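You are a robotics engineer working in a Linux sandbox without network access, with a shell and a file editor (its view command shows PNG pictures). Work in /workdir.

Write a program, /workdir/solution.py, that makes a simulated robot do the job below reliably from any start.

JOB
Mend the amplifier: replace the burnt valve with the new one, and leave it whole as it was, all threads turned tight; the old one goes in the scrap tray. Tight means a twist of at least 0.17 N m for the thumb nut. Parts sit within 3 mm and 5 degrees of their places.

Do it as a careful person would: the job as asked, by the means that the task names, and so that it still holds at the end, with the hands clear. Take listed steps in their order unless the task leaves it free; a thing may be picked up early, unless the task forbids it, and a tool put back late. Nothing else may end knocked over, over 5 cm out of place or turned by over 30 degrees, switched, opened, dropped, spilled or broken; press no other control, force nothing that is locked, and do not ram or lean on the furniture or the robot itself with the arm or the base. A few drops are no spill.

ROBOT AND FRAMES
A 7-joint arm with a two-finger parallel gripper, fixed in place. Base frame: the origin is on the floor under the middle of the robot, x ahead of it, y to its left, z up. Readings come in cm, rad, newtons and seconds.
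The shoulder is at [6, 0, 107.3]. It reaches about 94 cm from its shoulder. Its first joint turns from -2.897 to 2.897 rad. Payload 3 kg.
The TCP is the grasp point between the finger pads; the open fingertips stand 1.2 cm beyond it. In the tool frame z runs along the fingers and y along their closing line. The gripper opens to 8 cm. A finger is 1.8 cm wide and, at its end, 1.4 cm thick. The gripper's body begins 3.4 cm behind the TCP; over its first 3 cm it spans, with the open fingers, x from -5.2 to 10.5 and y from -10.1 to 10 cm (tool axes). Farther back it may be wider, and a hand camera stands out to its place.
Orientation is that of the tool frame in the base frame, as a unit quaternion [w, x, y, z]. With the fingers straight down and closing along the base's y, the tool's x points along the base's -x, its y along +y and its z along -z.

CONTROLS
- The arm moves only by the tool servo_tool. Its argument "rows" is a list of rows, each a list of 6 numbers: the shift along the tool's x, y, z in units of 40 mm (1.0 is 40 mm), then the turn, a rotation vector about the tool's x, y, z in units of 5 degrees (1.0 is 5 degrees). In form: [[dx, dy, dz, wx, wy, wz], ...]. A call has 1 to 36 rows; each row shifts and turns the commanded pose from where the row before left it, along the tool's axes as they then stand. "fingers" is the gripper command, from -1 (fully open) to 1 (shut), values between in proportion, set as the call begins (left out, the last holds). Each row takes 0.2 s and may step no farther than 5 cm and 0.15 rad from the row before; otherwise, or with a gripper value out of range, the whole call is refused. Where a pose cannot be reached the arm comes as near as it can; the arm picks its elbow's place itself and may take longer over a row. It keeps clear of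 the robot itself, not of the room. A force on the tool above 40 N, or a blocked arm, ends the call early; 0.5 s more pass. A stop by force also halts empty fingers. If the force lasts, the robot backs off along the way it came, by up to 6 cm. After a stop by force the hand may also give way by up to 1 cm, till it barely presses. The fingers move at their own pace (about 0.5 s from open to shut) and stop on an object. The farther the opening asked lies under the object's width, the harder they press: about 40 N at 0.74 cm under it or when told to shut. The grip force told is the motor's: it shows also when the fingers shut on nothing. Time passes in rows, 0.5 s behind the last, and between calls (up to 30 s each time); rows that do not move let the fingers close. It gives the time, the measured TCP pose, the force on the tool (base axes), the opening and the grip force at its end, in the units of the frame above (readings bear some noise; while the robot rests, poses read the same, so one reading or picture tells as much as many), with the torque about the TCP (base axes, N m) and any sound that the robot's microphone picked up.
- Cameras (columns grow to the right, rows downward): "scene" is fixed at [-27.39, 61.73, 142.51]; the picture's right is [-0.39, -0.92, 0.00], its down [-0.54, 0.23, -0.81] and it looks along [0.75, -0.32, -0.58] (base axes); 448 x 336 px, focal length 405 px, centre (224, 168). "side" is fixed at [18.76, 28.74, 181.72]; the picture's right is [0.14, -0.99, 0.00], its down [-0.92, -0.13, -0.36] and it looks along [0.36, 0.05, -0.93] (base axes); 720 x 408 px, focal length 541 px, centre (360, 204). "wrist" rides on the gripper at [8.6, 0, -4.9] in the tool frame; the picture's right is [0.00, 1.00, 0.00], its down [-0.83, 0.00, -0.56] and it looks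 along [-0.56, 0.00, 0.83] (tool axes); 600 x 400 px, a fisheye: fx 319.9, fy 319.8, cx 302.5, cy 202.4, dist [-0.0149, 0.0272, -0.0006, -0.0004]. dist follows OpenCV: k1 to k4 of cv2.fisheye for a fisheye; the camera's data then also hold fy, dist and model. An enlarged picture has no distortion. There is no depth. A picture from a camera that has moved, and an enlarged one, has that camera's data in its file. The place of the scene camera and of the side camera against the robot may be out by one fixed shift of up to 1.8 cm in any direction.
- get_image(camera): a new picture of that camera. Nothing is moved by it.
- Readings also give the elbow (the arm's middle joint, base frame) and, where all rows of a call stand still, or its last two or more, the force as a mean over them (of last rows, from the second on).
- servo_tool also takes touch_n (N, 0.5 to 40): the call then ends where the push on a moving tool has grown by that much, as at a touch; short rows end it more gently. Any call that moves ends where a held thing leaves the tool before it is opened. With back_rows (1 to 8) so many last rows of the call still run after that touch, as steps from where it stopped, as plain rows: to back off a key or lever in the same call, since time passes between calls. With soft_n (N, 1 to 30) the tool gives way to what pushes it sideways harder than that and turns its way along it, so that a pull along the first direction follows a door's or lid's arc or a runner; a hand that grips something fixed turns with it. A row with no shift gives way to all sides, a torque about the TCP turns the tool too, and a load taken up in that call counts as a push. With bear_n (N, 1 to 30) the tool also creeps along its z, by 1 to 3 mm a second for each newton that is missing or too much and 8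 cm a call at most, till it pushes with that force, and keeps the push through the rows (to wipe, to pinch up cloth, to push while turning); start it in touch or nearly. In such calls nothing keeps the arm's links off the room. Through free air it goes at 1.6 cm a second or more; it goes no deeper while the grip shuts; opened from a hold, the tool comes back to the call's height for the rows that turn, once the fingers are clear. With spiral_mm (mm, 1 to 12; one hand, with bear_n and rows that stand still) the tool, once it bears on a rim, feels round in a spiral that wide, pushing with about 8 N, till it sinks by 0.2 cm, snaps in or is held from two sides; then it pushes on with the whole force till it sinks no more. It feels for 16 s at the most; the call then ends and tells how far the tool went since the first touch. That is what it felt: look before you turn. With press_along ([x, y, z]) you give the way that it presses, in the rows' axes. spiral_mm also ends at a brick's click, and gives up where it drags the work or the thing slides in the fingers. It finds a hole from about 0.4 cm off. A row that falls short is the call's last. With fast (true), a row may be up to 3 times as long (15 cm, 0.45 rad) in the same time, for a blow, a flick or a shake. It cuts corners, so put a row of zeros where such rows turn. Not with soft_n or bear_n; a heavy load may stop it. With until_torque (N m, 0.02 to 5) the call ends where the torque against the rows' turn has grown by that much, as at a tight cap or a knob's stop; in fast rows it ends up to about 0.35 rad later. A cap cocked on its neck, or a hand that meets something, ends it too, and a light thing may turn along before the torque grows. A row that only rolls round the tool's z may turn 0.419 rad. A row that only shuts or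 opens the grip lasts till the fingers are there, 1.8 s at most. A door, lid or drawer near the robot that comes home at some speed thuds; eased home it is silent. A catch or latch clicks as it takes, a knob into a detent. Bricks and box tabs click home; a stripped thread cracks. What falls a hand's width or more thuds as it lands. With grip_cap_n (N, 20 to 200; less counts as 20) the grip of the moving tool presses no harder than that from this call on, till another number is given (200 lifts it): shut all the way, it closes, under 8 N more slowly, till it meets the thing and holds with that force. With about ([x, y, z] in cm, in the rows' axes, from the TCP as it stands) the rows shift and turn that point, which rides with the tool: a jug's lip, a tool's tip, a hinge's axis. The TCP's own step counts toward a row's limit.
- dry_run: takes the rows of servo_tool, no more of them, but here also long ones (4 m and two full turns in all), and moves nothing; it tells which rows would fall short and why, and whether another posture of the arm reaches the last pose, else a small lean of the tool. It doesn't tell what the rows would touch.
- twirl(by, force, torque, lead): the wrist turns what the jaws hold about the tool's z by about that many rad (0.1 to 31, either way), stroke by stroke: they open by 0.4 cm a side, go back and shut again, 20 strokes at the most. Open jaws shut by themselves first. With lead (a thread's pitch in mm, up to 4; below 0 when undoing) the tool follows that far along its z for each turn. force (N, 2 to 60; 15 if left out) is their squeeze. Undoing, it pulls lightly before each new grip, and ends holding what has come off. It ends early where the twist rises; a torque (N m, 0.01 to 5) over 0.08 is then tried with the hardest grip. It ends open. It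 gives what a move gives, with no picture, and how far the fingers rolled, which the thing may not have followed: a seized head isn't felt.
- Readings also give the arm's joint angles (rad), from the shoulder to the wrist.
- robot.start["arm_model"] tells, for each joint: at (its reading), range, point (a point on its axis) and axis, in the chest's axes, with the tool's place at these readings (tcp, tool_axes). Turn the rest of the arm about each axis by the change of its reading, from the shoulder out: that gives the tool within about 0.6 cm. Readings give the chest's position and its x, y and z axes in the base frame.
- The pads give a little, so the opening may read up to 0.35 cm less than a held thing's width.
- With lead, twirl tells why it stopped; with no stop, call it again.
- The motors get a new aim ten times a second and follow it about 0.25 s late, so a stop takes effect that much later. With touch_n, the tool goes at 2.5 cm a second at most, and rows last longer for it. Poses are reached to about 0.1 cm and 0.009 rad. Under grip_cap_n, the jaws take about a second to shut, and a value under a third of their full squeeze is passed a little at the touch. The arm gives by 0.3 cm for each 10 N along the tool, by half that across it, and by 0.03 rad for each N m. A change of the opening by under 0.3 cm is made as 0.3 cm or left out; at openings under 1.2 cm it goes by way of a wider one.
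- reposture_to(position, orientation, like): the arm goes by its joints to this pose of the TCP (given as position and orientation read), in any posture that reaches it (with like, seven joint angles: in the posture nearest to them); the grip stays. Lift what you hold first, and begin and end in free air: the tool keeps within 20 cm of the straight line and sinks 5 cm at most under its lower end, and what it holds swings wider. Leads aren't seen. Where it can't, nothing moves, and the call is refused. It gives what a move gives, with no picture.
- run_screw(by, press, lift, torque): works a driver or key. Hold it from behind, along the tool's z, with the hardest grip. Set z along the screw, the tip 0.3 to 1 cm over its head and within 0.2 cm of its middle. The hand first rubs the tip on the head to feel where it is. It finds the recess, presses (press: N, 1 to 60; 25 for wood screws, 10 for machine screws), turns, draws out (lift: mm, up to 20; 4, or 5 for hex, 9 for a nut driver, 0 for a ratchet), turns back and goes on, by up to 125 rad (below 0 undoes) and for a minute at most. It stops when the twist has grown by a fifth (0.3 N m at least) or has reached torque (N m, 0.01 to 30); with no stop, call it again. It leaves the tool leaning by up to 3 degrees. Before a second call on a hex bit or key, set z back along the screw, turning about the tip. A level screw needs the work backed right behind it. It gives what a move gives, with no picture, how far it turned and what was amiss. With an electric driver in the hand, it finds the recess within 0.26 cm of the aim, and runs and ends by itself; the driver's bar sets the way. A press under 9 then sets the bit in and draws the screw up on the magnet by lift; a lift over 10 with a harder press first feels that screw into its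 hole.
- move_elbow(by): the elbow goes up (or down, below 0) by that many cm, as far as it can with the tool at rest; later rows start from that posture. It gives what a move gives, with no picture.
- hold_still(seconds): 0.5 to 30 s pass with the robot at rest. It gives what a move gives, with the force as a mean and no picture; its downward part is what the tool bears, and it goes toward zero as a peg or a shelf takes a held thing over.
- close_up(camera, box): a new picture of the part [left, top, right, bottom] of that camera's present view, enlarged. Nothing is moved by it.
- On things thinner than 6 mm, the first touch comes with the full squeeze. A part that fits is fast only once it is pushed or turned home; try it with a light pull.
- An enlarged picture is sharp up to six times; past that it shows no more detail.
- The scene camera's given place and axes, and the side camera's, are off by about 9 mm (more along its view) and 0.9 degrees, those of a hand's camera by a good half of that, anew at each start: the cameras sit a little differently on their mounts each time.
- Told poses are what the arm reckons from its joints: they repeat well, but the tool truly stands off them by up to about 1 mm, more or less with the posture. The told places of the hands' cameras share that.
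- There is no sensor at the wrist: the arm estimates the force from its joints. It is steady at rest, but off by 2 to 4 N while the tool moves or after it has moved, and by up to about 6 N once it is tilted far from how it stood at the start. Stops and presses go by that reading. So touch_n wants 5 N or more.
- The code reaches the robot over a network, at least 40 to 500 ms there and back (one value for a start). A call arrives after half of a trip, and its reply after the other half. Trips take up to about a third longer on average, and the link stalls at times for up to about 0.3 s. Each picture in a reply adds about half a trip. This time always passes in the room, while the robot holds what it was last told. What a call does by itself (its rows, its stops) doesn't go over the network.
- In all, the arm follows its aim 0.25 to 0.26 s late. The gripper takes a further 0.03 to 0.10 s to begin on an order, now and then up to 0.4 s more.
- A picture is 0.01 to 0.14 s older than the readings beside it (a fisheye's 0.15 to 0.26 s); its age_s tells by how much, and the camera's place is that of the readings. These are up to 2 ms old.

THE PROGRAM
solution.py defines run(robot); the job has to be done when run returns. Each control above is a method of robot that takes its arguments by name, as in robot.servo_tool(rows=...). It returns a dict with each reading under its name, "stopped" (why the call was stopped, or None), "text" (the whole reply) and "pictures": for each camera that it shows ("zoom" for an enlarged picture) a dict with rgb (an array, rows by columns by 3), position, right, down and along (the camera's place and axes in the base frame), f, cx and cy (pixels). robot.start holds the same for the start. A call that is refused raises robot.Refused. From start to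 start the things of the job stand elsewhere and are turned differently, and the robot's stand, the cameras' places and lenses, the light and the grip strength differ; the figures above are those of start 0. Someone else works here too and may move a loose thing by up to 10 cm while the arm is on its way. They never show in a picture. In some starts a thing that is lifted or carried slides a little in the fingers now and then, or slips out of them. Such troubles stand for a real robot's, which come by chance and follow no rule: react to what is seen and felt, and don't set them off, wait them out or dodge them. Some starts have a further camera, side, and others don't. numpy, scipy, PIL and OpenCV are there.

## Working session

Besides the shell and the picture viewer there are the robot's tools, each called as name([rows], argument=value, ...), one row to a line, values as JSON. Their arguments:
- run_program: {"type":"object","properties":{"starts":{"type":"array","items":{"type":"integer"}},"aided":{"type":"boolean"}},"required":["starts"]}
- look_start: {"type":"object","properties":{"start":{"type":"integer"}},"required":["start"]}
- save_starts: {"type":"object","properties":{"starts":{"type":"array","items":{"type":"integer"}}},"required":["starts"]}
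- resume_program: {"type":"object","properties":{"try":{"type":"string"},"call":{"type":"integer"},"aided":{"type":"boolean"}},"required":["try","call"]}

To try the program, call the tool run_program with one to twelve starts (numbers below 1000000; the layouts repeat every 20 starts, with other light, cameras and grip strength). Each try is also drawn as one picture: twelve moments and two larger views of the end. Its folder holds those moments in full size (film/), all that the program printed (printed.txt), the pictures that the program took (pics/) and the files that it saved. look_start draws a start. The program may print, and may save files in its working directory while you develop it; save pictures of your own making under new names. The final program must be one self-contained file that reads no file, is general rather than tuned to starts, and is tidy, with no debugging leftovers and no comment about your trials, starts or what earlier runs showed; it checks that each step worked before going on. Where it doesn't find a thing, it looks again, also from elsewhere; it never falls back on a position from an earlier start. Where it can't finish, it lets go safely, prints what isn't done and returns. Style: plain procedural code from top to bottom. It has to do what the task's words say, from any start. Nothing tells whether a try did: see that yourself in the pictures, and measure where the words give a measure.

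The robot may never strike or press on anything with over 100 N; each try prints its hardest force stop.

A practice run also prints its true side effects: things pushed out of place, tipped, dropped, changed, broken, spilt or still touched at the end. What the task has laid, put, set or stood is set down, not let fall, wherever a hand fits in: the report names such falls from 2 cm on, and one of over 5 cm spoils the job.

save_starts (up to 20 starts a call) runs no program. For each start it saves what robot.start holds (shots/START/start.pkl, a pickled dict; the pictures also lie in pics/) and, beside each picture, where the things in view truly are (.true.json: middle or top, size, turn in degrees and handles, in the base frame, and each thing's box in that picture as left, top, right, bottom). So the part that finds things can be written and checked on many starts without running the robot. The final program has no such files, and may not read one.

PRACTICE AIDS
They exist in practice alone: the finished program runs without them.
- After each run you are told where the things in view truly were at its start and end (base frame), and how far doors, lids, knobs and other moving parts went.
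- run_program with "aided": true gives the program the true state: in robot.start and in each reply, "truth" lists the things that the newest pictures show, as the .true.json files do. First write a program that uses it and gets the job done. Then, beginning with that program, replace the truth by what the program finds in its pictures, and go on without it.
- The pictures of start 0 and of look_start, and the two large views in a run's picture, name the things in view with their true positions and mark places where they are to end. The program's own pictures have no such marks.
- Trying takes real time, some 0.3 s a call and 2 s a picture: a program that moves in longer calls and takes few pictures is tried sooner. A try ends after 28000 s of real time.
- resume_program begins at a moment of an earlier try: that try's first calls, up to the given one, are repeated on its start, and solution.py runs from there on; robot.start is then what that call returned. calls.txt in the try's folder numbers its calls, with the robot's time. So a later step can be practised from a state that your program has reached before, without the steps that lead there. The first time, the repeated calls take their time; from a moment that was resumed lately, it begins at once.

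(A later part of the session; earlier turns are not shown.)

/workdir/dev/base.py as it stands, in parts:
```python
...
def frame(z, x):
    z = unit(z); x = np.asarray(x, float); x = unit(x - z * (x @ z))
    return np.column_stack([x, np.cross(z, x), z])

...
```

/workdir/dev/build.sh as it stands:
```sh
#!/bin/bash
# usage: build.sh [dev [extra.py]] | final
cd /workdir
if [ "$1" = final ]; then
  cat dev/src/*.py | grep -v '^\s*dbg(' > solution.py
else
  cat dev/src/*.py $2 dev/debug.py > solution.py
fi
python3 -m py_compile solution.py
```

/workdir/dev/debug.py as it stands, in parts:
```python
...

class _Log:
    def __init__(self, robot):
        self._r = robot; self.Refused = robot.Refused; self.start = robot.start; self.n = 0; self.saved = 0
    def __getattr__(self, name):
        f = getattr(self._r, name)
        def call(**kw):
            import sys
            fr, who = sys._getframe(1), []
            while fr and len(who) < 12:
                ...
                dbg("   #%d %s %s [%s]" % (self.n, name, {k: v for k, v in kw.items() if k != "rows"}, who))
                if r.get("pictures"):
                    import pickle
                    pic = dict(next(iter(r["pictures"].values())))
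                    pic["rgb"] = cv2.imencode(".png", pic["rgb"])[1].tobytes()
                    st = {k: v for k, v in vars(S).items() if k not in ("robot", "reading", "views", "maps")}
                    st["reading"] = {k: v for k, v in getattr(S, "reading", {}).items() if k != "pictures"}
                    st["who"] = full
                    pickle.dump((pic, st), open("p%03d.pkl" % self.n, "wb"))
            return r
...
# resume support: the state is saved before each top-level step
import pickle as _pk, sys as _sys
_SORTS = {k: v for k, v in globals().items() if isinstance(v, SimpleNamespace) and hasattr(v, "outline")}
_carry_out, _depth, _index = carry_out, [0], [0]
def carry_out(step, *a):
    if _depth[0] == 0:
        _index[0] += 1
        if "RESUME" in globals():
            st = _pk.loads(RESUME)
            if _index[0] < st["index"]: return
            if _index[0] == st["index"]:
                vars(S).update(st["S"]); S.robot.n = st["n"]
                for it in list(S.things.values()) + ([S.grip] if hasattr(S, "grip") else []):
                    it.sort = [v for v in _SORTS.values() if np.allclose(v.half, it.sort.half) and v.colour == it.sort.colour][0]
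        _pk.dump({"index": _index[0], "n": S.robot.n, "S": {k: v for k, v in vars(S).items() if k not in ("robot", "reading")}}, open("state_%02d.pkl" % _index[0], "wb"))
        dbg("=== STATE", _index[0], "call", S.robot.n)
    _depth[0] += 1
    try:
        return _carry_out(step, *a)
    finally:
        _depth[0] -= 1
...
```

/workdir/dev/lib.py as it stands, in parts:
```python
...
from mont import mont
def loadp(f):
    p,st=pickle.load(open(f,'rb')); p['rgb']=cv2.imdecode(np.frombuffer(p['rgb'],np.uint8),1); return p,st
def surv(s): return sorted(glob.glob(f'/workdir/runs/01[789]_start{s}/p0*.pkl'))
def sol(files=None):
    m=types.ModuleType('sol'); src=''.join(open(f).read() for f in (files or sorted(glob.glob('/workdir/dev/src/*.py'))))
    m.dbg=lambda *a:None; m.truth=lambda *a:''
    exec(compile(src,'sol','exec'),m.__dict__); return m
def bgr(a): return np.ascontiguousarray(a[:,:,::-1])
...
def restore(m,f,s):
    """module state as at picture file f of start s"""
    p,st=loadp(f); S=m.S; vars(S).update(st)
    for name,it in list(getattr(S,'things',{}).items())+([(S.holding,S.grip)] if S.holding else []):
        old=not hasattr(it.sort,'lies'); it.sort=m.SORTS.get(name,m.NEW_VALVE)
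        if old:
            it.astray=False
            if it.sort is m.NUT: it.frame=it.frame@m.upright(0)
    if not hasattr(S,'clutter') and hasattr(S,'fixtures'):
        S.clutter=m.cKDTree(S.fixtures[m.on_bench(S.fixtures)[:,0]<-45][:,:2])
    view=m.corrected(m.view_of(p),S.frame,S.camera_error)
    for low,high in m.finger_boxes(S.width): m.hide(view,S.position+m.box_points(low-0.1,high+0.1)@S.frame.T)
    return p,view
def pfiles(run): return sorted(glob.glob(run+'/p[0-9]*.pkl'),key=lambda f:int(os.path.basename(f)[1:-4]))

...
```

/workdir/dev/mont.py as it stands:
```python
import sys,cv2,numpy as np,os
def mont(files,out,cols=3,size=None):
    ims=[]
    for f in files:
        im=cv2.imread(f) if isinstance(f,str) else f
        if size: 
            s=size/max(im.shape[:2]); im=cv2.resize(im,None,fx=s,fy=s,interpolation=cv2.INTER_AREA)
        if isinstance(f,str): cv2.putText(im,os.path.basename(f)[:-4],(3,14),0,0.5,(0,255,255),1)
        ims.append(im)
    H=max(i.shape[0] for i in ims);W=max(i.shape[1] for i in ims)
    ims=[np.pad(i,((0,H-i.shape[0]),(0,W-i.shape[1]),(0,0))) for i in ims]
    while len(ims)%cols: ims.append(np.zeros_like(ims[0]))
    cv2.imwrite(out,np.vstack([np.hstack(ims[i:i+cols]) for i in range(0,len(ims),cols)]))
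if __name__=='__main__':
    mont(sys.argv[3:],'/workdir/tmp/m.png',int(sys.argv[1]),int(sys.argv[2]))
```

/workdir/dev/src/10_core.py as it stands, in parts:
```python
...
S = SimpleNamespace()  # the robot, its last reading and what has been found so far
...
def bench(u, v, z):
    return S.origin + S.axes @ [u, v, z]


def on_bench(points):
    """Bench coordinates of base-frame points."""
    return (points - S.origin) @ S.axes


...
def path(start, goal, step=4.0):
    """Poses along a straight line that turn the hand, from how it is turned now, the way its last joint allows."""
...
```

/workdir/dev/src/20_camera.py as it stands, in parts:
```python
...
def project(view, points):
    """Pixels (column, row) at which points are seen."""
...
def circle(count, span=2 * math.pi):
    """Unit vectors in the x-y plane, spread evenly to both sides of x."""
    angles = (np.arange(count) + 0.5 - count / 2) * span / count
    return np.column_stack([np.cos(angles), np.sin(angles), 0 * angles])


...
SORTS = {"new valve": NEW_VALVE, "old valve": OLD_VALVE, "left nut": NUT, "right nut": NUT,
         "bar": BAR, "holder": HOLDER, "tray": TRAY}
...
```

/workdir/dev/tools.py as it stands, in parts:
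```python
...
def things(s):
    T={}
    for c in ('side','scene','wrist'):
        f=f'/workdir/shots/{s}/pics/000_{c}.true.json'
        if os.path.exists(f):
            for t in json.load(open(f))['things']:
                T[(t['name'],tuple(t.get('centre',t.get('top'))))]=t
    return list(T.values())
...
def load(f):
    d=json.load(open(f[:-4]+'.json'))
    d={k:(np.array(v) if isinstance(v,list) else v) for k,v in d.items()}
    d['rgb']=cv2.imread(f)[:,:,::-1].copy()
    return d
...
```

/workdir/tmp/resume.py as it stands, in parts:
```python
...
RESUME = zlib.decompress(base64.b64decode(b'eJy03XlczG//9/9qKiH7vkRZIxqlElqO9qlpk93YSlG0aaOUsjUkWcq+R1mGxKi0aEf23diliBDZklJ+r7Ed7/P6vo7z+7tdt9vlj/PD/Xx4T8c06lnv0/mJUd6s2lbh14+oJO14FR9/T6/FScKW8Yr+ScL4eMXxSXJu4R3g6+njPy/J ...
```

```bash
cd /workdir; dev/build.sh dev && echo ok; cat dev/ev.sh dev/log.sh dev/resume.sh; nproc; free -g | head -2
```

```text
ok
#!/bin/bash
# usage: ev.sh rundir [regex]  -> event lines with the call number before them
awk '{ if (match($0,/^   #[0-9]+/)) { n=substr($1,2)+0; if ($0 ~ /left the tool|40 N|thud|REFUSED|crack/) print n": "substr($0,index($0,"->"),28) " SLIP/STOP " substr($0,length($0)-60) } else if ($0 !~ /^peek|^=== STATE|^camera|^stud/) print n": "$0 }' $1/log.txt | grep -E "${2:-.}" | sed 's/  */ /g; s/np.float[0-9]*//g' | cut -c1-${W:-130}
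#!/bin/bash
# usage: log.sh rundir [from [to]]  compact log
d=$1; a=${2:-0}; b=${3:-99999}
awk -v a=$a -v b=$b '{ if (match($0,/^   #[0-9]+/)) { n=substr($1,2)+0 } if (n>=a && n<=b) print }' $d/log.txt | sed "s/ q\[[^]]*\]//; s/servo_ //; s/'//g; s/the force on the tool changed by as much[^[]*/TOUCH /; s/^   #/#/; s/  */ /g; s/, /,/g" | cut -c1-${W:-190}
#!/bin/bash
# usage: resume.sh rundir stateindex [extra.py] -> builds solution.py that resumes there; prints the call number
cd /workdir
python3 - "$1" "$2" <<'P'
import sys,pickle,base64,zlib
b=open('%s/state_%02d.pkl'%(sys.argv[1],int(sys.argv[2])),'rb').read()
open('tmp/resume.py','w').write('\nimport base64, zlib\nRESUME = zlib.decompress(base64.b64decode(%r))\n'%base64.b64encode(zlib.compress(b)))
print('call',pickle.loads(b)['n'])
P
cat dev/src/*.py $3 tmp/resume.py dev/debug.py > solution.py; python3 -m py_compile solution.py
2
               total        used        free      shared  buff/cache   available
Mem:               3           0           3           0           0           3
```

run_program(starts=[0,2,3,13], aided=true)

```text
start 0: the program ran to its end; ended at 69 s after 38 calls; force stops 0; side effects: none; picture: runs/032_start0/film.png
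truly, at the start (base frame, cm): retainer bar middle [53.3, 39.8, 88.4], turned -45.0 degrees; valve middle [50.7, 42.3, 83.2], turned -45.0 degrees; valve middle [25.7, 62.0, 75.5], turned 104.0 degrees; thumb nut middle [46.7, 46.3, 89.5], turned -45.0 degrees; thumb nut middle [59.8, 33.3, 89.5], turned -45.0 degrees; burnt valve middle [55.8, 37.3, 83.2], turned -45.0 degrees; scrap tray top [70.9, 20.7, 74.4], turned -45.0 degrees
truly, at the end (base frame, cm): retainer bar middle [53.3, 39.8, 88.4], turned -45.0 degrees; valve middle [50.7, 42.3, 83.2], turned -45.0 degrees; valve middle [25.7, 62.0, 75.5], turned 104.0 degrees; thumb nut middle [46.7, 46.3, 89.5], turned -45.0 degrees; thumb nut middle [59.8, 33.3, 89.5], turned -45.0 degrees; burnt valve middle [55.8, 37.3, 83.2], turned -45.0 degrees; scrap tray top [70.9, 20.7, 74.4], turned -45.0 degrees; valve amplifier middle [55.6, 42.1, 82.1], turned -45.0 degrees; valve holder middle [32.8, 54.7, 75.1], turned -45.0 degrees; scrap tray middle [70.9, 20.7, 75.5], turned -45.0 degrees
CRASH PicklingError("Can't pickle <function block_outline at 0x7f146a9491c0>: import of module '<run_path>

start 2: the program ran to its end; ended at 55 s after 38 calls; force stops 0; side effects: none; picture: runs/032_start2/film.png
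truly, at the start (base frame, cm): retainer bar middle [63.9, 22.1, 88.4], turned -45.0 degrees; valve middle [61.3, 24.7, 83.2], turned -45.0 degrees; valve middle [53.3, 15.8, 75.5], turned -43.0 degrees; thumb nut middle [57.3, 28.6, 89.5], turned -45.0 degrees; thumb nut middle [70.4, 15.6, 89.5], turned -45.0 degrees; burnt valve middle [66.4, 19.6, 83.2], turned -45.0 degrees; scrap tray top [81.5, 3.0, 74.4], turned -45.0 degrees
truly, at the end (base frame, cm): retainer bar middle [63.9, 22.1, 88.4], turned -45.0 degrees; valve middle [61.3, 24.7, 83.2], turned -45.0 degrees; valve middle [53.3, 15.8, 75.5], turned -43.0 degrees; thumb nut middle [57.3, 28.6, 89.5], turned -45.0 degrees; thumb nut middle [70.4, 15.6, 89.5], turned -45.0 degrees; burnt valve middle [66.4, 19.6, 83.2], turned -45.0 degrees; scrap tray top [81.5, 3.0, 74.4], turned -45.0 degrees; valve amplifier middle [66.2, 24.5, 82.1], turned -45.0 degrees; valve holder middle [43.3, 37.0, 75.1], turned -45.0 degrees; scrap tray middle [81.5, 3.0, 75.5], turned -45.0 degrees; amplifier leaflet middle [79.4, 48.6, 87.3], turned -63.0 degrees
CRASH PicklingError("Can't pickle <function block_outline at 0x7f0ace6951c0>: import of module '<run_path>

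start 3: the program ran to its end; ended at 51 s after 38 calls; force stops 0; side effects: none; picture: runs/032_start3/film.png
truly, at the start (base frame, cm): retainer bar middle [56.8, 29.2, 88.4], turned -45.0 degrees; valve middle [54.2, 31.7, 83.2], turned -45.0 degrees; valve middle [38.5, 52.5, 75.5], turned -93.0 degrees; thumb nut middle [50.3, 35.7, 89.5], turned -45.0 degrees; thumb nut middle [63.3, 22.7, 89.5], turned -45.0 degrees; burnt valve middle [59.3, 26.7, 83.2], turned -45.0 degrees; scrap tray top [74.5, 10.1, 74.4], turned -45.0 degrees; valve holder middle [36.3, 44.1, 75.1], turned -45.0 degrees
truly, at the end (base frame, cm): retainer bar middle [56.8, 29.2, 88.4], turned -45.0 degrees; valve middle [54.2, 31.7, 83.2], turned -45.0 degrees; valve middle [38.5, 52.5, 75.5], turned -93.0 degrees; thumb nut middle [50.3, 35.7, 89.5], turned -45.0 degrees; thumb nut middle [63.3, 22.7, 89.5], turned -45.0 degrees; burnt valve middle [59.3, 26.7, 83.2], turned -45.0 degrees; scrap tray top [74.5, 10.1, 74.4], turned -45.0 degrees; valve amplifier middle [59.1, 31.5, 82.1], turned -45.0 degrees; valve holder middle [36.3, 44.1, 75.1], turned -45.0 degrees; scrap tray middle [74.5, 10.1, 75.5], turned -45.0 degrees; amplifier leaflet middle [83.8, 41.2, 87.3], turned -52.0 degrees
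CRASH PicklingError("Can't pickle <function block_outline at 0x7f08c50f11c0>: import of module '<run_path>

start 13: the program ran to its end; ended at 55 s after 37 calls; force stops 0; side effects: none; picture: runs/032_start13/film.png
truly, at the start (base frame, cm): retainer bar middle [53.2, 39.8, 88.4], turned -45.0 degrees; valve middle [50.7, 42.4, 83.2], turned -45.0 degrees; valve middle [45.5, 58.2, 75.5], turned -33.0 degrees; thumb nut middle [46.7, 46.3, 89.5], turned -45.0 degrees; thumb nut middle [59.8, 33.3, 89.5], turned -45.0 degrees; burnt valve middle [55.8, 37.3, 83.2], turned -45.0 degrees; scrap tray top [70.9, 20.7, 74.4], turned -45.0 degrees; knurled bushing middle [6.5, 65.6, 74.4], turned -45.0 degrees
truly, at the end (base frame, cm): retainer bar middle [53.2, 39.8, 88.4], turned -45.0 degrees; valve middle [50.7, 42.4, 83.2], turned -45.0 degrees; valve middle [45.5, 58.2, 75.5], turned -33.0 degrees; thumb nut middle [46.7, 46.3, 89.5], turned -45.0 degrees; thumb nut middle [59.8, 33.3, 89.5], turned -45.0 degrees; burnt valve middle [55.8, 37.3, 83.2], turned -45.0 degrees; scrap tray top [70.9, 20.7, 74.4], turned -45.0 degrees; valve amplifier middle [55.6, 42.1, 82.1], turned -45.0 degrees; valve holder middle [32.7, 54.7, 75.1], turned -45.0 degrees; scrap tray middle [70.9, 20.7, 75.5], turned -45.0 degrees; amplifier leaflet middle [65.3, 63.8, 87.3], turned -43.0 degrees
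CRASH PicklingError("Can't pickle <function block_outline at 0x7f0c5e1091c0>: import of module '<run_path>
```

```bash
cd /workdir; python3 - <<'E'
s=open('dev/debug.py').read()
s=s.replace('''class _Log:''','''import pickle as _pk, io as _io
_SORTS = {k: v for k, v in globals().items() if isinstance(v, SimpleNamespace) and hasattr(v, "outline")}
def _dump(obj, path):
    class P(_pk.Pickler):
        def persistent_id(self, o):
            return next((k for k, v in _SORTS.items() if v is o), None) if isinstance(o, SimpleNamespace) else None
    with open(path, "wb") as f: P(f).dump(obj)
def _loads(b):
    class U(_pk.Unpickler):
        def persistent_load(self, k): return _SORTS[k]
    return U(_io.BytesIO(b)).load()

class _Log:''',1)
s=s.replace('''pickle.dump((pic, st), open("p%03d.pkl" % self.n, "wb"))''','''_dump((pic, st), "p%03d.pkl" % self.n)''')
s=s.replace('''import pickle as _pk, sys as _sys
_SORTS = {k: v for k, v in globals().items() if isinstance(v, SimpleNamespace) and hasattr(v, "outline")}
''','')
s=s.replace('_pk.loads(RESUME)','_loads(RESUME)')
s=s.replace('''                for it in list(S.things.values()) + ([S.grip] if hasattr(S, "grip") else []):
                    it.sort = [v for v in _SORTS.values() if np.allclose(v.half, it.sort.half) and v.colour == it.sort.colour][0]
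''','')
s=s.replace('''_pk.dump({"index": _index[0], "n": S.robot.n, "S": {k: v for k, v in vars(S).items() if k not in ("robot", "reading")}}, open("state_%02d.pkl" % _index[0], "wb"))''','''_dump({"index": _index[0], "n": S.robot.n, "S": {k: v for k, v in vars(S).items() if k not in ("robot", "reading")}}, "state_%02d.pkl" % _index[0])''')
open('dev/debug.py','w').write(s)
s=open('dev/lib.py').read()
s=s.replace('''def loadp(f):
    p,st=pickle.load(open(f,'rb'));''','''class _U(pickle.Unpickler):
    def persistent_load(self,k): return k
def loadp(f):
    p,st=_U(open(f,'rb')).load();''')
s=s.replace('''        old=not hasattr(it.sort,'lies'); it.sort=m.SORTS.get(name,m.NEW_VALVE)''','''        old=not isinstance(it.sort,str); it.sort=m.SORTS.get(name,m.NEW_VALVE)''')
open('dev/lib.py','w').write(s)
s=open('dev/resume.sh').read()
s=s.replace("print('call',pickle.loads(b)['n'])","""import io
class U(pickle.Unpickler):
    def persistent_load(self,k): return k
print('call',U(io.BytesIO(b)).load()['n'])""")
open('dev/resume.sh','w').write(s)
E
dev/build.sh dev; cat dev/pics.py | head -30; W=150 dev/ev.sh runs/032_start0 | head -20
```

```text
"""pics.py run who-substring|numbers [cols size] -> tmp/m.png"""
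import sys; sys.path.insert(0,'/workdir/dev')
from lib import *
def pick(run,key):
    fs=sorted(glob.glob(run+'/p[0-9]*.pkl'))
    if re.fullmatch(r'[0-9,]+',key): return [f for f in fs if int(os.path.basename(f)[1:-4]) in map(int,key.split(','))]
    return [f for f in fs if re.search(key,loadp(f)[1]['who'])]
if __name__=='__main__':
    ims=[]
    for run in sys.argv[1].split(','):
      for f in pick(run,sys.argv[2]):
        p,st=loadp(f); im=bgr(p['rgb']); im=np.clip(im*(110/max(np.median(im),40)),0,255).astype(np.uint8)
        cv2.putText(im,os.path.basename(f)[1:-4]+' '+st['who'].replace('look_past<','').replace('<carry_out','')[5:50],(3,18),0,0.6,(0,255,255),2); ims.append(im)
    mont(ims,'/workdir/tmp/m.png',int(sys.argv[3]) if len(sys.argv)>3 else 4,int(sys.argv[4]) if len(sys.argv)>4 else 400)
: === step find_amplifier ()
4: === step calibrate ()
34: === step survey ()
38: Traceback (most recent call last):
38: File "solution.py", line 1751, in run
38: _run(_Log(robot))
38: ~~~~^^^^^^^^^^^^^
38: File "solution.py", line 1686, in run
38: carry_out(step, *arguments)
38: ~~~~~~~~~^^^^^^^^^^^^^^^^^^
38: File "solution.py", line 1775, in carry_out
38: return _carry_out(step, *a)
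38: File "solution.py", line 1656, in carry_out
38: return step(*arguments)
38: File "solution.py", line 950, in survey
38: view = look_from(options)
38: File "solution.py", line 772, in look_from
38: return look()
38: File "solution.py", line 748, in look
38: view = corrected(view_of(S.robot.get_image(camera="wrist")["pictures"]["wrist"]), S.frame, S.camera_error)
```

run_program(starts=[0,2,13], aided=true)

```text
start 0: the program ran to its end; ended at 1463 s after 424 calls; force stops 1, the hardest at 40 N; side effects: none; picture: runs/033_start0/film.png
truly, at the start (base frame, cm): retainer bar middle [53.3, 39.8, 88.4], turned -45.0 degrees; valve middle [50.7, 42.3, 83.2], turned -45.0 degrees; valve middle [25.7, 62.0, 75.5], turned 104.0 degrees; thumb nut middle [46.7, 46.3, 89.5], turned -45.0 degrees; thumb nut middle [59.8, 33.3, 89.5], turned -45.0 degrees; burnt valve middle [55.8, 37.3, 83.2], turned -45.0 degrees; scrap tray top [70.9, 20.7, 74.4], turned -45.0 degrees
truly, at the end (base frame, cm): retainer bar middle [53.3, 39.7, 88.4], turned -45.0 degrees; valve middle [50.7, 42.3, 83.2], turned -45.0 degrees; valve middle [55.7, 37.2, 83.2], turned 89.0 degrees; thumb nut middle [46.7, 46.3, 89.5], turned -77.0 degrees; thumb nut middle [59.7, 33.3, 89.5], turned -33.0 degrees; burnt valve middle [71.1, 21.0, 75.9], turned -47.0 degrees; scrap tray top [70.9, 20.7, 74.4], turned -45.0 degrees; valve amplifier middle [55.5, 42.1, 82.1], turned -45.0 degrees; valve holder middle [32.8, 54.6, 75.1], turned -45.0 degrees; amplifier leaflet middle [78.9, 60.9, 87.3], turned -36.0 degrees; scrap tray middle [70.9, 20.7, 75.5], turned -45.0 degrees
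a move was stopped: stopped in row 7: the force on the tool passed its limit at 40 N (the readings are from after the stop); the commanded pose is now the measured one; trying again
the arm fell short of a pose; trying again
the bar is no longer where it was; trying again

start 2: the program ran to its end; ended at 1501 s after 518 calls; force stops 0; side effects: none; picture: runs/033_start2/film.png
truly, at the start (base frame, cm): retainer bar middle [63.9, 22.1, 88.4], turned -45.0 degrees; valve middle [61.3, 24.7, 83.2], turned -45.0 degrees; valve middle [53.3, 15.8, 75.5], turned -43.0 degrees; thumb nut middle [57.3, 28.6, 89.5], turned -45.0 degrees; thumb nut middle [70.4, 15.6, 89.5], turned -45.0 degrees; burnt valve middle [66.4, 19.6, 83.2], turned -45.0 degrees; scrap tray top [81.5, 3.0, 74.4], turned -45.0 degrees
truly, at the end (base frame, cm): retainer bar middle [63.8, 22.1, 88.4], turned -45.0 degrees; valve middle [61.3, 24.7, 83.2], turned -45.0 degrees; valve middle [66.4, 19.6, 83.2], turned -91.0 degrees; thumb nut middle [57.3, 28.6, 89.5], turned 144.0 degrees; thumb nut middle [70.3, 15.6, 89.5], turned -41.0 degrees; burnt valve middle [81.7, 3.0, 75.9], turned -48.0 degrees; scrap tray top [81.5, 3.0, 74.4], turned -45.0 degrees; valve amplifier middle [66.1, 24.4, 82.1], turned -45.0 degrees; scrap tray middle [81.5, 3.0, 75.5], turned -45.0 degrees; amplifier leaflet middle [79.4, 48.6, 87.3], turned -63.0 degrees; valve holder middle [43.4, 37.0, 75.1], turned -45.0 degrees
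the old valve slipped out of the fingers; trying again
the bar slipped out of the fingers; trying again
the bar is no longer where it was; trying again
the bar slipped out of the fingers; trying again

start 13: the program ran to its end; ended at 1479 s after 507 calls; force stops 1, the hardest at 40 N; side effects: none; picture: runs/033_start13/film.png
truly, at the start (base frame, cm): retainer bar middle [53.2, 39.8, 88.4], turned -45.0 degrees; valve middle [50.7, 42.4, 83.2], turned -45.0 degrees; valve middle [45.5, 58.2, 75.5], turned -33.0 degrees; thumb nut middle [46.7, 46.3, 89.5], turned -45.0 degrees; thumb nut middle [59.8, 33.3, 89.5], turned -45.0 degrees; burnt valve middle [55.8, 37.3, 83.2], turned -45.0 degrees; scrap tray top [70.9, 20.7, 74.4], turned -45.0 degrees; knurled bushing middle [6.5, 65.6, 74.4], turned -45.0 degrees
truly, at the end (base frame, cm): retainer bar middle [53.2, 39.7, 88.4], turned -45.0 degrees; valve middle [50.6, 42.2, 83.2], turned -45.0 degrees; valve middle [55.7, 37.1, 83.2], turned -135.0 degrees; thumb nut middle [46.6, 46.1, 89.5], turned 78.0 degrees; thumb nut middle [59.7, 33.2, 89.5], turned -24.0 degrees; burnt valve middle [70.4, 20.5, 75.9], turned -44.0 degrees; scrap tray top [70.9, 20.7, 74.4], turned -45.0 degrees; valve amplifier middle [55.5, 42.0, 82.1], turned -45.0 degrees; amplifier leaflet middle [65.3, 63.8, 87.3], turned -43.0 degrees; valve holder middle [32.7, 54.7, 75.1], turned -45.0 degrees; scrap tray middle [70.9, 20.7, 75.5], turned -45.0 degrees
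the left nut slipped out of the fingers; trying again
a move was stopped: stopped in row 2: the force on the tool passed its limit at 40 N (the readings are from after the stop); the commanded pose is now the measured one; trying again
```

```bash
cd /workdir; W=170 dev/ev.sh runs/033_start0
```

```text
: === step find_amplifier ()
4: === step calibrate ()
34: === step survey ()
50: survey tray [26.1 -0.4 1.5] 0.69
50: survey holder [-24.9 -4.2 1.1] 0.75
50: survey new valve [-35.1 -4. 1.6] 0.8
50: clutter 86 -51.0 front -21.000000000000007
50: === step stand_new_valve ()
57: sight holder [-24.9 -4.14 1.1 ] [179.9 -0. ] 0.78 0.77 T[-25. -4. 1.1] 0 t0
63: sight new valve [-35.07 -3.97 1.57] [51.6 -0. ] 0.79 0.7 T[-35.2 -3.9 1.5] 149 t92
67: still there new valve 1.0 0.78
73: grip check -12 0.46 0.35
75: still there holder 0.65 0.86
86: sight new valve [-24.91 -4.02 5.35] [45.2 90. ] 0.7 0.65 T[-24.9 -4.1 5.3] 130 t0
86: === step feel_studs ()
118: === step take_nut_off (-1,)
128: park left nut [-38. 5. 1.5] 0 0
142: sight left nut [-37.97 5.08 0.65] [45.2 90. ] 0.9 0.81 T[-38. 5. 0.6] -14 t0
142: === step take_nut_off (1,)
152: park right nut [ 14. -12. 1.5] -1 0
164: sight right nut [ 14.05 -12.12 0.65] [45.2 90. ] 0.85 0.78 T[ 14. -12. 0.6] -15 t0
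164: === step take_bar_off ()
169: park bar [38. 0. 1.4] 0 -90
178: -> [45.19, -4.21, 17.62] F[0 SLIP/STOP gs are from after the stop); the c [follow<travel<look_from]
178: !!! mishap a move was stopped: stopped in row 7: the force on the tool passed its limit at 40 N (the readings are from after the stop); the commanded pose is now the
180: === step take_bar_off ()
186: sight bar [38.02 0.14 0.5 ] [90. -0.] 0.88 0.77 T[38. 0.1 0.5] -89 t0
186: === step find_burnt_valve ()
187: !!! mishap the arm fell short of a pose
189: === step find_burnt_valve ()
192: shades {-1: (0.20747064), 1: (3.3927984)}
192: === step scrap_old_valve ()
198: sight tray [26.01 -0.91 1.5 ] [89.9 -0. ] 0.78 0.69 T[26. -0.9 1.5] 0 t0
207: grip check -2 0.81 0.79
209: still there tray 0.7 0.88
219: sight old valve [25.9 -0.18 2.57] [-83.5 -20. ] 0.7 0.57 T[25.9 -0.6 1.9] -1 t92
219: === step plug_new_valve ()
219: === step stand_new_valve ()
226: sight new valve [-24.85 -4.06 5.35] [45.2 90. ] 0.7 0.64 T[-24.9 -4. 5.3] 130 t0
230: still there new valve 1.0 0.51
240: grip check -2 0.48 0.43
253: === step put_bar_on ()
259: sight bar [38.03 0.14 0.5 ] [90. -0.] 0.87 0.77 T[38. 0.1 0.5] -89 t0
263: still there bar 0.89 0.0
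263: !!! mishap the bar is no longer where it was
265: === step put_bar_on ()
268: search bar [39.1 8.4 0.5] [90. -0.] 0.9 T[39. 8.4 0.5] -89 t0
274: sight bar [39.1 8.39 0.28] [89.9 -0. ] 0.9 0.85 T[39. 8.4 0.5] -89 t0
278: still there bar 0.83 0.88
281: park bar [38. 5. 1.6] 15 -90
293: sight bar [38.07 5.03 0.29] [89.6 0.1] 0.9 0.85 T[38. 5.1 0.5] -89 t0
297: still there bar 0.89 0.88
304: === step put_nut_on (-1,)
310: sight left nut [-37.92 5.05 0.65] [45.2 90. ] 0.9 0.79 T[-38. 5. 0.6] -14 t0
315: still there left nut 1.0 0.88
331: === step put_nut_on (1,)
337: sight right nut [ 14.07 -12.13 0.65] [45.2 90. ] 0.82 0.77 T[ 14. -12. 0.6] -15 t0
341: still there right nut 1.0 0.88
358: === step tighten (-1,)
394: twist -1 0.07 [14 16 1 26 38 30 28 6 -2 8 38 17]
396: === step tighten (1,)
419: twist 1 0.06 [24 16 12 39 39 43]
421: === step check_whole ()
424: whole {'bar': (0.6403522264389765), 'left nut': (0.9024329715304904), 'right nut': (0.502292933287444)}
424: cpu 32
```

```bash
cd /workdir; W=170 dev/ev.sh runs/033_start13 | grep -v twist; echo; W=170 dev/ev.sh runs/033_start2 | grep -v twist
```

```text
: === step find_amplifier ()
4: === step calibrate ()
34: === step survey ()
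48: survey tray [26.1 -0.6 1.5] 0.69
48: survey holder [-24.9 -4. 1.1] 0.85
48: survey new valve [-18.4 7.3 1.6] 0.68
48: clutter 101 -48.0 front -20.999999999999996
48: === step stand_new_valve ()
54: sight holder [-24.9 -4.06 1.1 ] [179.8 -0. ] 0.76 0.71 T[-25. -3.9 1.1] 0 t0
60: sight new valve [-18.45 7.49 1.57] [-84.4 -0. ] 0.74 0.67 T[-18.4 7.6 1.5] 11 t93
60: nudge new valve [ 0. -8. 0.] [-3.6 -0.3 0. ] [ 0.33 0.09 -0.94]
63: still there new valve 0.67 0.83
76: sight new valve [-19.98 7.68 1.57] [-82.5 -0. ] 0.75 0.68 T[-20. 7.7 1.5] -178 t92
76: nudge new valve [ 0. -6. 0.] [-3.6 -0.4 0. ] [ 0.17 0.04 -0.98]
79: still there new valve 1.0 0.77
92: sight new valve [-21.9 7.56 1.57] [-83. -0.] 0.79 0.71 T[-21.8 7.6 1.5] -174 t92
92: nudge new valve [-1.5 -3.7 0. ] [-3.7 0.4 0. ] [ 0. 0. -1.]
95: still there new valve 1.0 0.77
108: sight new valve [-23.63 8.33 1.57] [-84. -0.] 0.77 0.7 T[-23.6 8.4 1.5] -167 t93
112: still there new valve 1.0 0.67
115: park new valve [-36.1 2.8 2.1] 0 -90
127: sight new valve [-35.92 2.99 1.57] [63.1 -0. ] 0.73 0.65 T[-36. 3.1 1.5] -26 t92
131: still there new valve 1.0 0.8
138: grip check -10 0.51 0.47
140: still there holder 0.65 0.86
150: sight new valve [-24.8 -3.94 5.35] [45. 90.] 0.69 0.63 T[-24.8 -3.9 5.3] -18 t0
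150: === step feel_studs ()
182: === step take_nut_off (-1,)
192: -> [-9.25, -0.05, 19.5] F[0. SLIP/STOP nded pose is now the measured one [follow<rise<take_nut_off]
192: !!! mishap the left nut slipped out of the fingers
194: === step take_nut_off (-1,)
198: search left nut [-9.1 -0.4 16.1] [-88. -0.] 0.73 T[-9.2 -0. 16.1] 4 t0
206: sight left nut [-8.89 -0.37 16.13] [-50.7 -0. ] 0.62 0.55 T[-9.2 -0. 16.1] 4 t0
211: still there left nut 0.62 0.6
214: -> [-8.84, -0.53, 17.54] F[0 SLIP/STOP adings are from after the stop); the c [follow<rise<pick_up]
214: !!! mishap a move was stopped: stopped in row 2: the force on the tool passed its limit at 40 N (the readings are from after the stop); the commanded pose is now the
215: === step take_nut_off (-1,)
215: park left nut [-37.8 4.6 1.7] 27 0
227: sight left nut [-38.02 4.89 1.23] [123.7 -0. ] 0.88 0.84 T[-38. 5.1 1.2] 30 t90
231: still there left nut 1.0 0.66
234: park left nut [-38.2 4.7 1.7] -48 0
247: sight left nut [-38.08 4.8 0.65] [45. 90.] 0.9 0.78 T[-38.1 4.8 0.6] 135 t0
247: === step take_nut_off (1,)
257: park right nut [ 14. -11.9 1.4] 0 0
269: sight right nut [ 14.04 -12. 0.65] [45. 90.] 0.86 0.78 T[ 14. -11.9 0.6] -4 t0
269: === step take_bar_off ()
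274: park bar [38. -0.9 1.4] 0 -90
285: sight bar [38.01 -0.98 0.5 ] [90.1 -0. ] 0.86 0.77 T[38.1 -1. 0.5] -89 t0
285: === step find_burnt_valve ()
288: shades {-1: (0.28694832), 1: (3.4404647)}
288: === step scrap_old_valve ()
294: sight tray [26.02 -0.99 1.5 ] [89.9 -0. ] 0.72 0.6 T[26. -1. 1.5] 0 t0
303: grip check -2 0.85 0.84
305: still there tray 0.69 0.88
317: sight old valve [25.71 -1.2 2.08] [-82.5 -5.8] 0.82 0.75 T[25.8 -1.5 1.9] 1 t92
317: === step plug_new_valve ()
317: === step stand_new_valve ()
324: sight new valve [-24.86 -2.04 2.57] [-89. -20.] 0.46 0.42 T[-24.8 -3.9 5.3] -17 t0
330: sight new valve [-24.86 -3.94 5.35] [45. 90.] 0.52 0.47 T[-24.8 -3.9 5.3] -17 t0
338: sight new valve [-24.78 -3.99 5.35] [45. 90.] 0.62 0.56 T[-24.8 -3.9 5.3] -17 t0
342: still there new valve 1.0 0.58
351: grip check 0 0.61 0.61
366: === step put_bar_on ()
372: sight bar [38.01 -0.98 0.5 ] [90.1 -0. ] 0.86 0.76 T[38.1 -1. 0.5] -89 t0
376: still there bar 0.89 0.87
384: === step put_nut_on (-1,)
390: sight left nut [-38.08 4.81 0.65] [45. 90.] 0.9 0.77 T[-38.1 4.8 0.6] 135 t0
394: still there left nut 1.0 0.88
413: === step put_nut_on (1,)
419: sight right nut [ 14.03 -12.02 0.65] [45. 90.] 0.89 0.8 T[ 14. -11.9 0.6] -4 t0
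423: still there right nut 1.0 0.83
443: === step tighten (-1,)
467: === step tighten (1,)
504: === step check_whole ()
507: whole {'bar': (0.6404863993326823), 'left nut': (0.868885358174642), 'right nut': (0.9051481882731119)}
507: cpu 55

: === step find_amplifier ()
4: === step calibrate ()
34: === step survey ()
49: survey tray [26. -0.6 1.5] 0.69
49: survey holder [-24.9 -4.1 1.1] 0.86
49: survey new valve [ -2.9 -12. 1.6] 0.84
49: clutter 115 -51.0 front -20.999999999999993
49: === step stand_new_valve ()
56: sight holder [-24.93 -4.03 1.1 ] [179.9 -0. ] 0.79 0.75 T[-25.1 -4. 1.1] 0 t0
63: sight new valve [ -2.94 -11.95 1.57] [-98.7 -0. ] 0.8 0.7 T[ -3. -11.9 1.5] 2 t92
68: still there new valve 0.87 0.67
71: park new valve [-38. -5.8 1.7] 0 -90
82: sight new valve [-37.93 -6.05 1.57] [-90.9 -0. ] 0.81 0.71 T[-38. -6.1 1.5] 10 t92
87: still there new valve 1.0 0.83
93: grip check -14 0.57 0.5
95: still there holder 0.68 0.8
107: sight new valve [-25.01 -3.9 5.35] [45. 90.] 0.67 0.61 T[-25.1 -3.8 5.3] -34 t0
107: === step feel_studs ()
141: === step take_nut_off (-1,)
151: park left nut [-38. 5. 1.5] 0 0
164: sight left nut [-37.93 5.04 0.65] [45.1 90. ] 0.88 0.74 T[-37.9 5. 0.6] -169 t0
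164: === step take_nut_off (1,)
174: park right nut [ 14. -12. 1.4] 0 0
186: sight right nut [ 14.12 -12.06 0.65] [45.1 90. ] 0.85 0.75 T[ 14.1 -12. 0.6] -3 t0
186: === step take_bar_off ()
191: park bar [ 38. -14. 1.4] 0 -90
202: sight bar [ 38.1 -13.99 0.5 ] [180.1 -0. ] 0.89 0.8 T[ 38. -13.9 0.5] 0 t0
202: === step find_burnt_valve ()
205: shades {-1: (0.17831086), 1: (3.1712582)}
205: === step scrap_old_valve ()
211: sight tray [26.09 -0.96 1.5 ] [90.8 -0. ] 0.74 0.58 T[26. -1. 1.5] 0 t0
218: -> [5.14, -0.35, 19.65] F[0. SLIP/STOP pose is now the measured one [follow<travel<scrap_old_valve]
218: !!! mishap the old valve slipped out of the fingers
220: === step scrap_old_valve ()
227: sight tray [26.06 -0.98 1.5 ] [89.8 -0. ] 0.74 0.61 T[26. -1. 1.5] 0 t0
230: search old valve [ 6.8 -16. 1.6] [209. -0.] 1.0 T[ 6.6 -16. 1.5] 115 t92
236: sight old valve [ 6.75 -16.03 1.57] [206.5 -0. ] 0.96 0.93 T[ 6.6 -16. 1.5] 115 t92
240: still there old valve 1.0 0.97
246: grip check -8 0.52 0.34
248: still there tray 0.73 0.83
258: sight old valve [26.12 -0.95 2.06] [89.2 -1.5] 0.92 0.9 T[26.1 -0.9 1.9] -2 t92
258: === step plug_new_valve ()
258: === step stand_new_valve ()
264: sight new valve [-25.02 -3.89 5.35] [45.1 90. ] 0.62 0.56 T[-25.1 -3.8 5.3] -34 t0
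268: still there new valve 1.0 0.59
278: grip check 0 0.6 0.6
290: === step put_bar_on ()
296: sight bar [ 38.11 -14.01 0.5 ] [180.1 -0. ] 0.88 0.78 T[ 38. -13.9 0.5] 0 t0
300: still there bar 0.89 0.88
304: -> [14.17, -5.26, 14.01] F[- SLIP/STOP nded pose is now the measured one [follow<travel<lower_onto]
304: !!! mishap the bar slipped out of the fingers
306: === step put_bar_on ()
310: search bar [15.2 -5.7 2.1] [186. 8.] 0.73 T[15. -5.8 2.5] 6 t11
316: sight bar [15.17 -5.64 2.07] [186.4 8. ] 0.71 0.6 T[15. -5.8 2.5] 6 t11
320: still there bar 0.64 0.78
323: park bar [ 37. -15. 1.6] -15 90
335: sight bar [ 33.93 -15. 0.5 ] [180.1 -0. ] 0.86 0.77 T[ 33.8 -15. 0.5] 0 t0
339: still there bar 0.89 0.0
339: !!! mishap the bar is no longer where it was
341: === step put_bar_on ()
344: search bar [ 28.9 -11.4 0.5] [180. -0.] 0.68 T[ 28.8 -11.5 0.5] 0 t0
350: sight bar [ 28.93 -11.48 0.5 ] [180. -0.] 0.85 0.75 T[ 28.8 -11.5 0.5] 0 t0
354: still there bar 0.67 0.87
357: park bar [ 40. -14. 1.4] 0 90
358: -> [34.94, -11.48, 4.41] F[0 SLIP/STOP commanded pose is now the measured one [follow<travel<park]
358: !!! mishap the bar slipped out of the fingers
360: === step put_bar_on ()
363: search bar [ 29. -11.5 0.5] [182. -0.] 0.74 T[ 28.9 -11.5 0.5] 2 t0
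369: sight bar [ 29.02 -11.52 0.5 ] [182.2 -0. ] 0.85 0.76 T[ 28.9 -11.5 0.5] 2 t0
373: still there bar 0.67 0.87
376: park bar [ 42. -14. 1.4] 0 90
387: sight bar [ 36.04 -13.97 0.5 ] [180. -0.] 0.86 0.77 T[ 36. -13.9 0.5] 0 t0
391: still there bar 0.89 0.88
398: === step put_nut_on (-1,)
404: sight left nut [-37.99 4.99 0.65] [45.1 90. ] 0.88 0.75 T[-37.9 5. 0.6] -169 t0
408: still there left nut 1.0 0.83
424: === step put_nut_on (1,)
430: sight right nut [ 14.12 -12.09 0.65] [45.1 90. ] 0.84 0.75 T[ 14.1 -12. 0.6] -3 t0
435: still there right nut 1.0 0.85
451: === step tighten (-1,)
476: === step tighten (1,)
515: === step check_whole ()
518: whole {'bar': (0.735215081108941), 'left nut': (0.7843978881835938), 'right nut': (0.9051420423719618)}
518: cpu 45
```

```bash
cd /workdir; sed -n '/#174 /,/#192 /p' runs/033_start0/log.txt | cut -c1-260; ls runs/033_start0 | head -30; ls runs/033_start0/film
```

```text
   #174 676s servo_ {'rows': 3} -> [37.99, 0.05, 5.32] F[1.2, -0.1, -1.8] Mz0.01 w3.83 g0 q[0.2, 1.0, -0.03, 1.23, 0.03, 0.9, -0.63]   [follow<rise<set_down]
   #175 679s servo_ {'rows': 10} -> [32.44, 3.19, 20.83] F[0.6, -0.4, -0.7] Mz-0.04 w3.83 g0 q[0.34, 0.78, -0.01, 1.22, -0.37, 1.18, -1.34]   [follow<travel<look_from]
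   #176 681s hold_s {'seconds': 0.5} -> [32.44, 3.2, 20.79] F[0.6, -0.4, -0.7] Mz-0.04 w3.83 g0 q[0.34, 0.79, -0.01, 1.22, -0.37, 1.18, -1.34]   [rest<look<look_from]
   #177 get_image {'camera': 'wrist'} [look<look_from<look_at]
   #178 684s servo_ {'rows': 7} -> [45.19, -4.21, 17.62] F[0.4, 2.4, 0.6] Mz-0.01 w3.83 g0 q[-0.04, 0.87, 0.14, 1.14, -0.07, 1.14, -1.74] stopped in row 7: the force on the tool passed its limit at 40 N (the readings are from after the stop); the c  [follow<tr
!!! mishap a move was stopped: stopped in row 7: the force on the tool passed its limit at 40 N (the readings are from after the stop); the commanded pose is now the measured one
   #179 686s servo_ {'rows': 1, 'fingers': -0.12} -> [45.18, -4.2, 17.65] F[1.0, 1.3, 0.1] Mz0.02 w4.52 g0 q[-0.04, 0.87, 0.14, 1.14, -0.07, 1.14, -1.74]   [fingers<get_clear]
   #180 687s servo_ {'rows': 3} -> [45.18, -4.23, 20.59] F[1.4, -0.2, -0.9] Mz-0.09 w4.52 g0 q[-0.04, 0.84, 0.15, 1.12, -0.06, 1.2, -1.74]   [follow<get_clear]
=== step take_bar_off ()
   #181 690s servo_ {'rows': 6} -> [32.43, 3.23, 20.89] F[0.2, 0.0, 0.6] Mz0.09 w4.52 g0 q[0.32, 0.78, 0.02, 1.23, -0.38, 1.18, -1.34]   [follow<travel<look_from]
   #182 692s hold_s {'seconds': 0.5} -> [32.45, 3.23, 20.89] F[0.3, -0.2, 0.6] Mz0.08 w4.52 g0 q[0.32, 0.78, 0.02, 1.23, -0.38, 1.18, -1.34]   [rest<look<look_from]
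   #183 get_image {'camera': 'wrist'} [look<look_from<look_at]
   #184 695s servo_ {'rows': 7} -> [45.19, -3.99, 17.62] F[-6.9, 11.6, 3.1] Mz-0.25 w4.52 g0 q[-0.05, 0.88, 0.16, 1.14, -0.08, 1.13, -1.74]   [follow<travel<look_from]
   #185 696s hold_s {'seconds': 0.5} -> [45.2, -4.02, 17.58] F[-5.7, 10.9, 1.7] Mz-0.15 w4.52 g0 q[-0.05, 0.88, 0.16, 1.14, -0.08, 1.13, -1.74]   [rest<look<look_from]
   #186 get_image {'camera': 'wrist'} [look<look_from<look_at]
sight bar [38.02  0.14  0.5 ] [90. -0.] 0.88 0.77 T[38.   0.1  0.5] -89 t0
=== STATE 9 call 186
=== step find_burnt_valve ()
   #187 703s servo_ {'rows': 21} -> [-4.84, 2.67, 25.24] F[0.9, 0.1, -0.4] Mz0.04 w4.52 g0 q[0.63, 0.49, 0.27, 1.59, -0.4, 1.32, -0.8]   [follow<travel<look_from]
!!! mishap the arm fell short of a pose
   #188 704s servo_ {'rows': 1, 'fingers': -0.13} -> [-4.84, 2.67, 25.24] F[1.0, 0.0, -0.4] Mz0.05 w4.52 g0 q[0.63, 0.49, 0.27, 1.59, -0.4, 1.32, -0.8]   [fingers<get_clear]
   #189 706s servo_ {'rows': 3} -> [-4.8, 2.7, 28.21] F[-0.7, -0.3, -0.4] Mz0.05 w4.52 g0 q[0.63, 0.46, 0.28, 1.55, -0.39, 1.37, -0.82]   [follow<get_clear]
=== step find_burnt_valve ()
   #190 707s servo_ {'rows': 2} -> [-5.54, 3.17, 24.27] F[0.2, -1.1, 1.4] Mz0.04 w4.52 g0 q[0.65, 0.52, 0.27, 1.56, -0.42, 1.32, -0.78]   [follow<travel<look_from]
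   #191 709s hold_s {'seconds': 0.5} -> [-5.53, 3.15, 24.26] F[0.2, -1.1, 1.4] Mz0.03 w4.52 g0 q[0.65, 0.52, 0.27, 1.57, -0.42, 1.32, -0.78]   [rest<look<look_from]
   #192 get_image {'camera': 'wrist'} [look<look_from<look_down]
calls.txt
film
film.png
log.txt
p004.pkl
p007.pkl
p010.pkl
p013.pkl
p016.pkl
p019.pkl
p022.pkl
p025.pkl
p028.pkl
p038.pkl
p040.pkl
p043.pkl
p046.pkl
p050.pkl
p054.pkl
p057.pkl
p060.pkl
p063.pkl
p067.pkl
p073.pkl
p075.pkl
p082.pkl
p086.pkl
p139.pkl
p142.pkl
p161.pkl
00_0s.png
01_38s.png
02_61s.png
03_101s.png
04_147s.png
05_188s.png
06_371s.png
07_575s.png
08_806s.png
09_1146s.png
10_1275s.png
11_1463s.png
```

View /workdir/runs/033_start0/film.png

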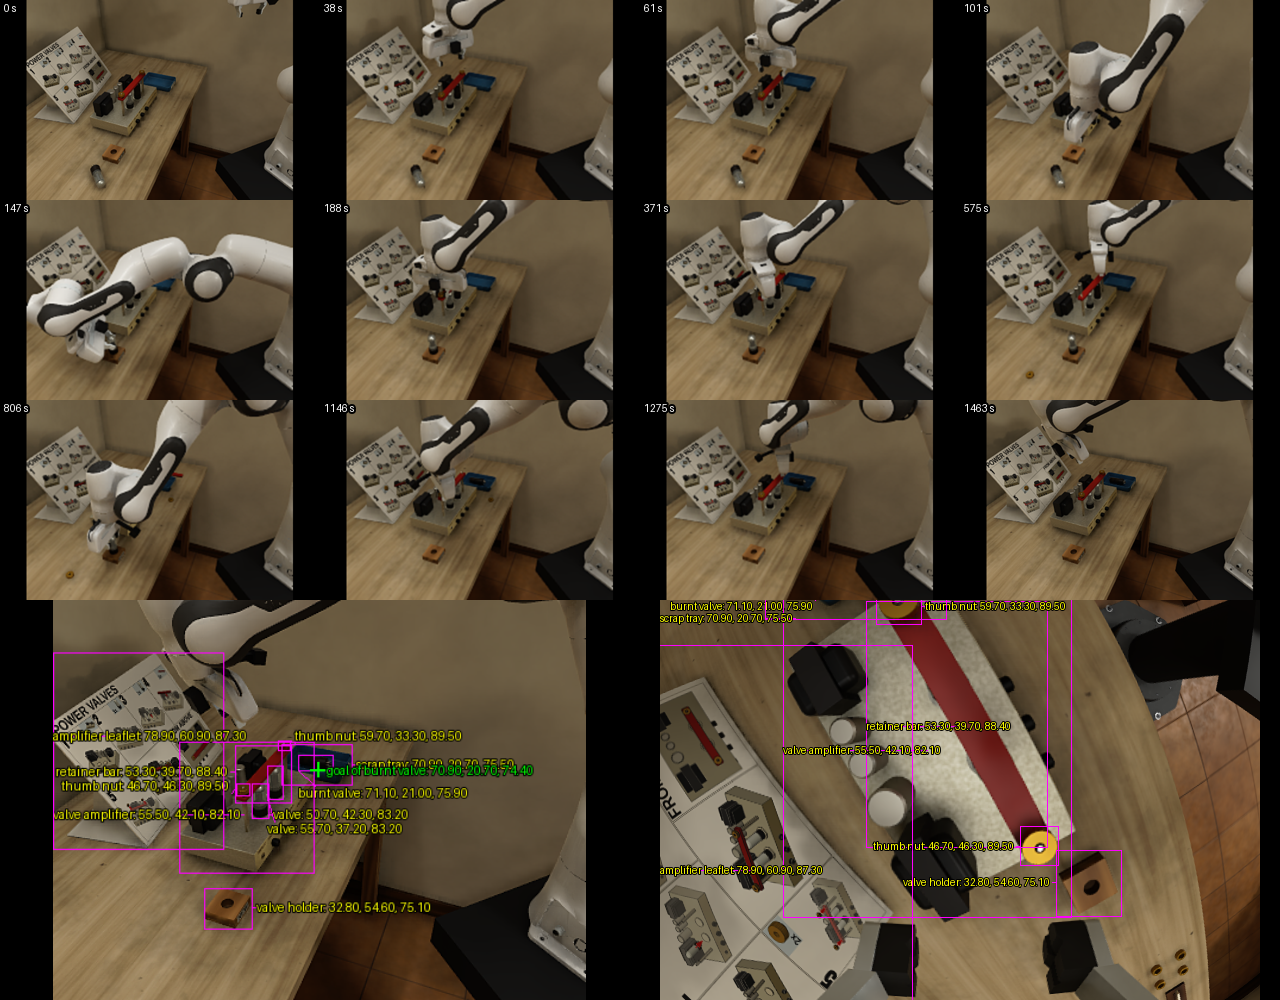

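```bash
cd /workdir; cat > tmp/w1.py <<'E'
import sys; sys.path.insert(0,'/workdir/dev')
from lib import *
m=sol(); S=m.S
ims=[]
for run,nums in (('runs/033_start0',(43,183,186)),('runs/033_start2',(43,)),('runs/033_start13',(43,42))):
  for f in pfiles(run):
    if int(os.path.basename(f)[1:-4]) in nums:
        p,v=restore(m,f,0); im=bgr(p['rgb']).copy()
        for u in (40,45,50,55,60):
            pts=m.project(v,np.array([m.bench(u,w,0) for w in np.linspace(-21,30,20)]))
            for q in pts: cv2.circle(im,tuple(int(x) for x in q),1,(0,255,255) if u!=50 else (0,0,255),-1)
        print(f,m.on_bench(v.position).round(1),(S.frame.T@S.axes).round(2).tolist())
        ims.append(im)
mont(ims,'/workdir/tmp/m.png',3,500)
E
python3 tmp/w1.py
```

```text
runs/033_start0/p043.pkl [ 22.6 -16.1  35.1] [[0.0, -0.94, 0.34], [-1.0, -0.0, -0.0], [0.0, -0.34, -0.94]]
runs/033_start0/p183.pkl [38.4  0.5 27.4] [[0.82, -0.47, 0.33], [-0.5, -0.87, -0.0], [0.29, -0.16, -0.94]]
runs/033_start0/p186.pkl [53.  -7.8 21.1] [[0.87, -0.5, -0.05], [-0.5, -0.87, -0.01], [-0.04, 0.03, -1.0]]
runs/033_start2/p043.pkl [ 21.9 -16.   36.5] [[0.0, -0.94, 0.34], [-1.0, -0.0, 0.0], [-0.0, -0.34, -0.94]]
runs/033_start13/p042.pkl [ 22.  -15.8  36.3] [[0.01, -0.94, 0.34], [-1.0, -0.01, 0.0], [0.0, -0.34, -0.94]]
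```

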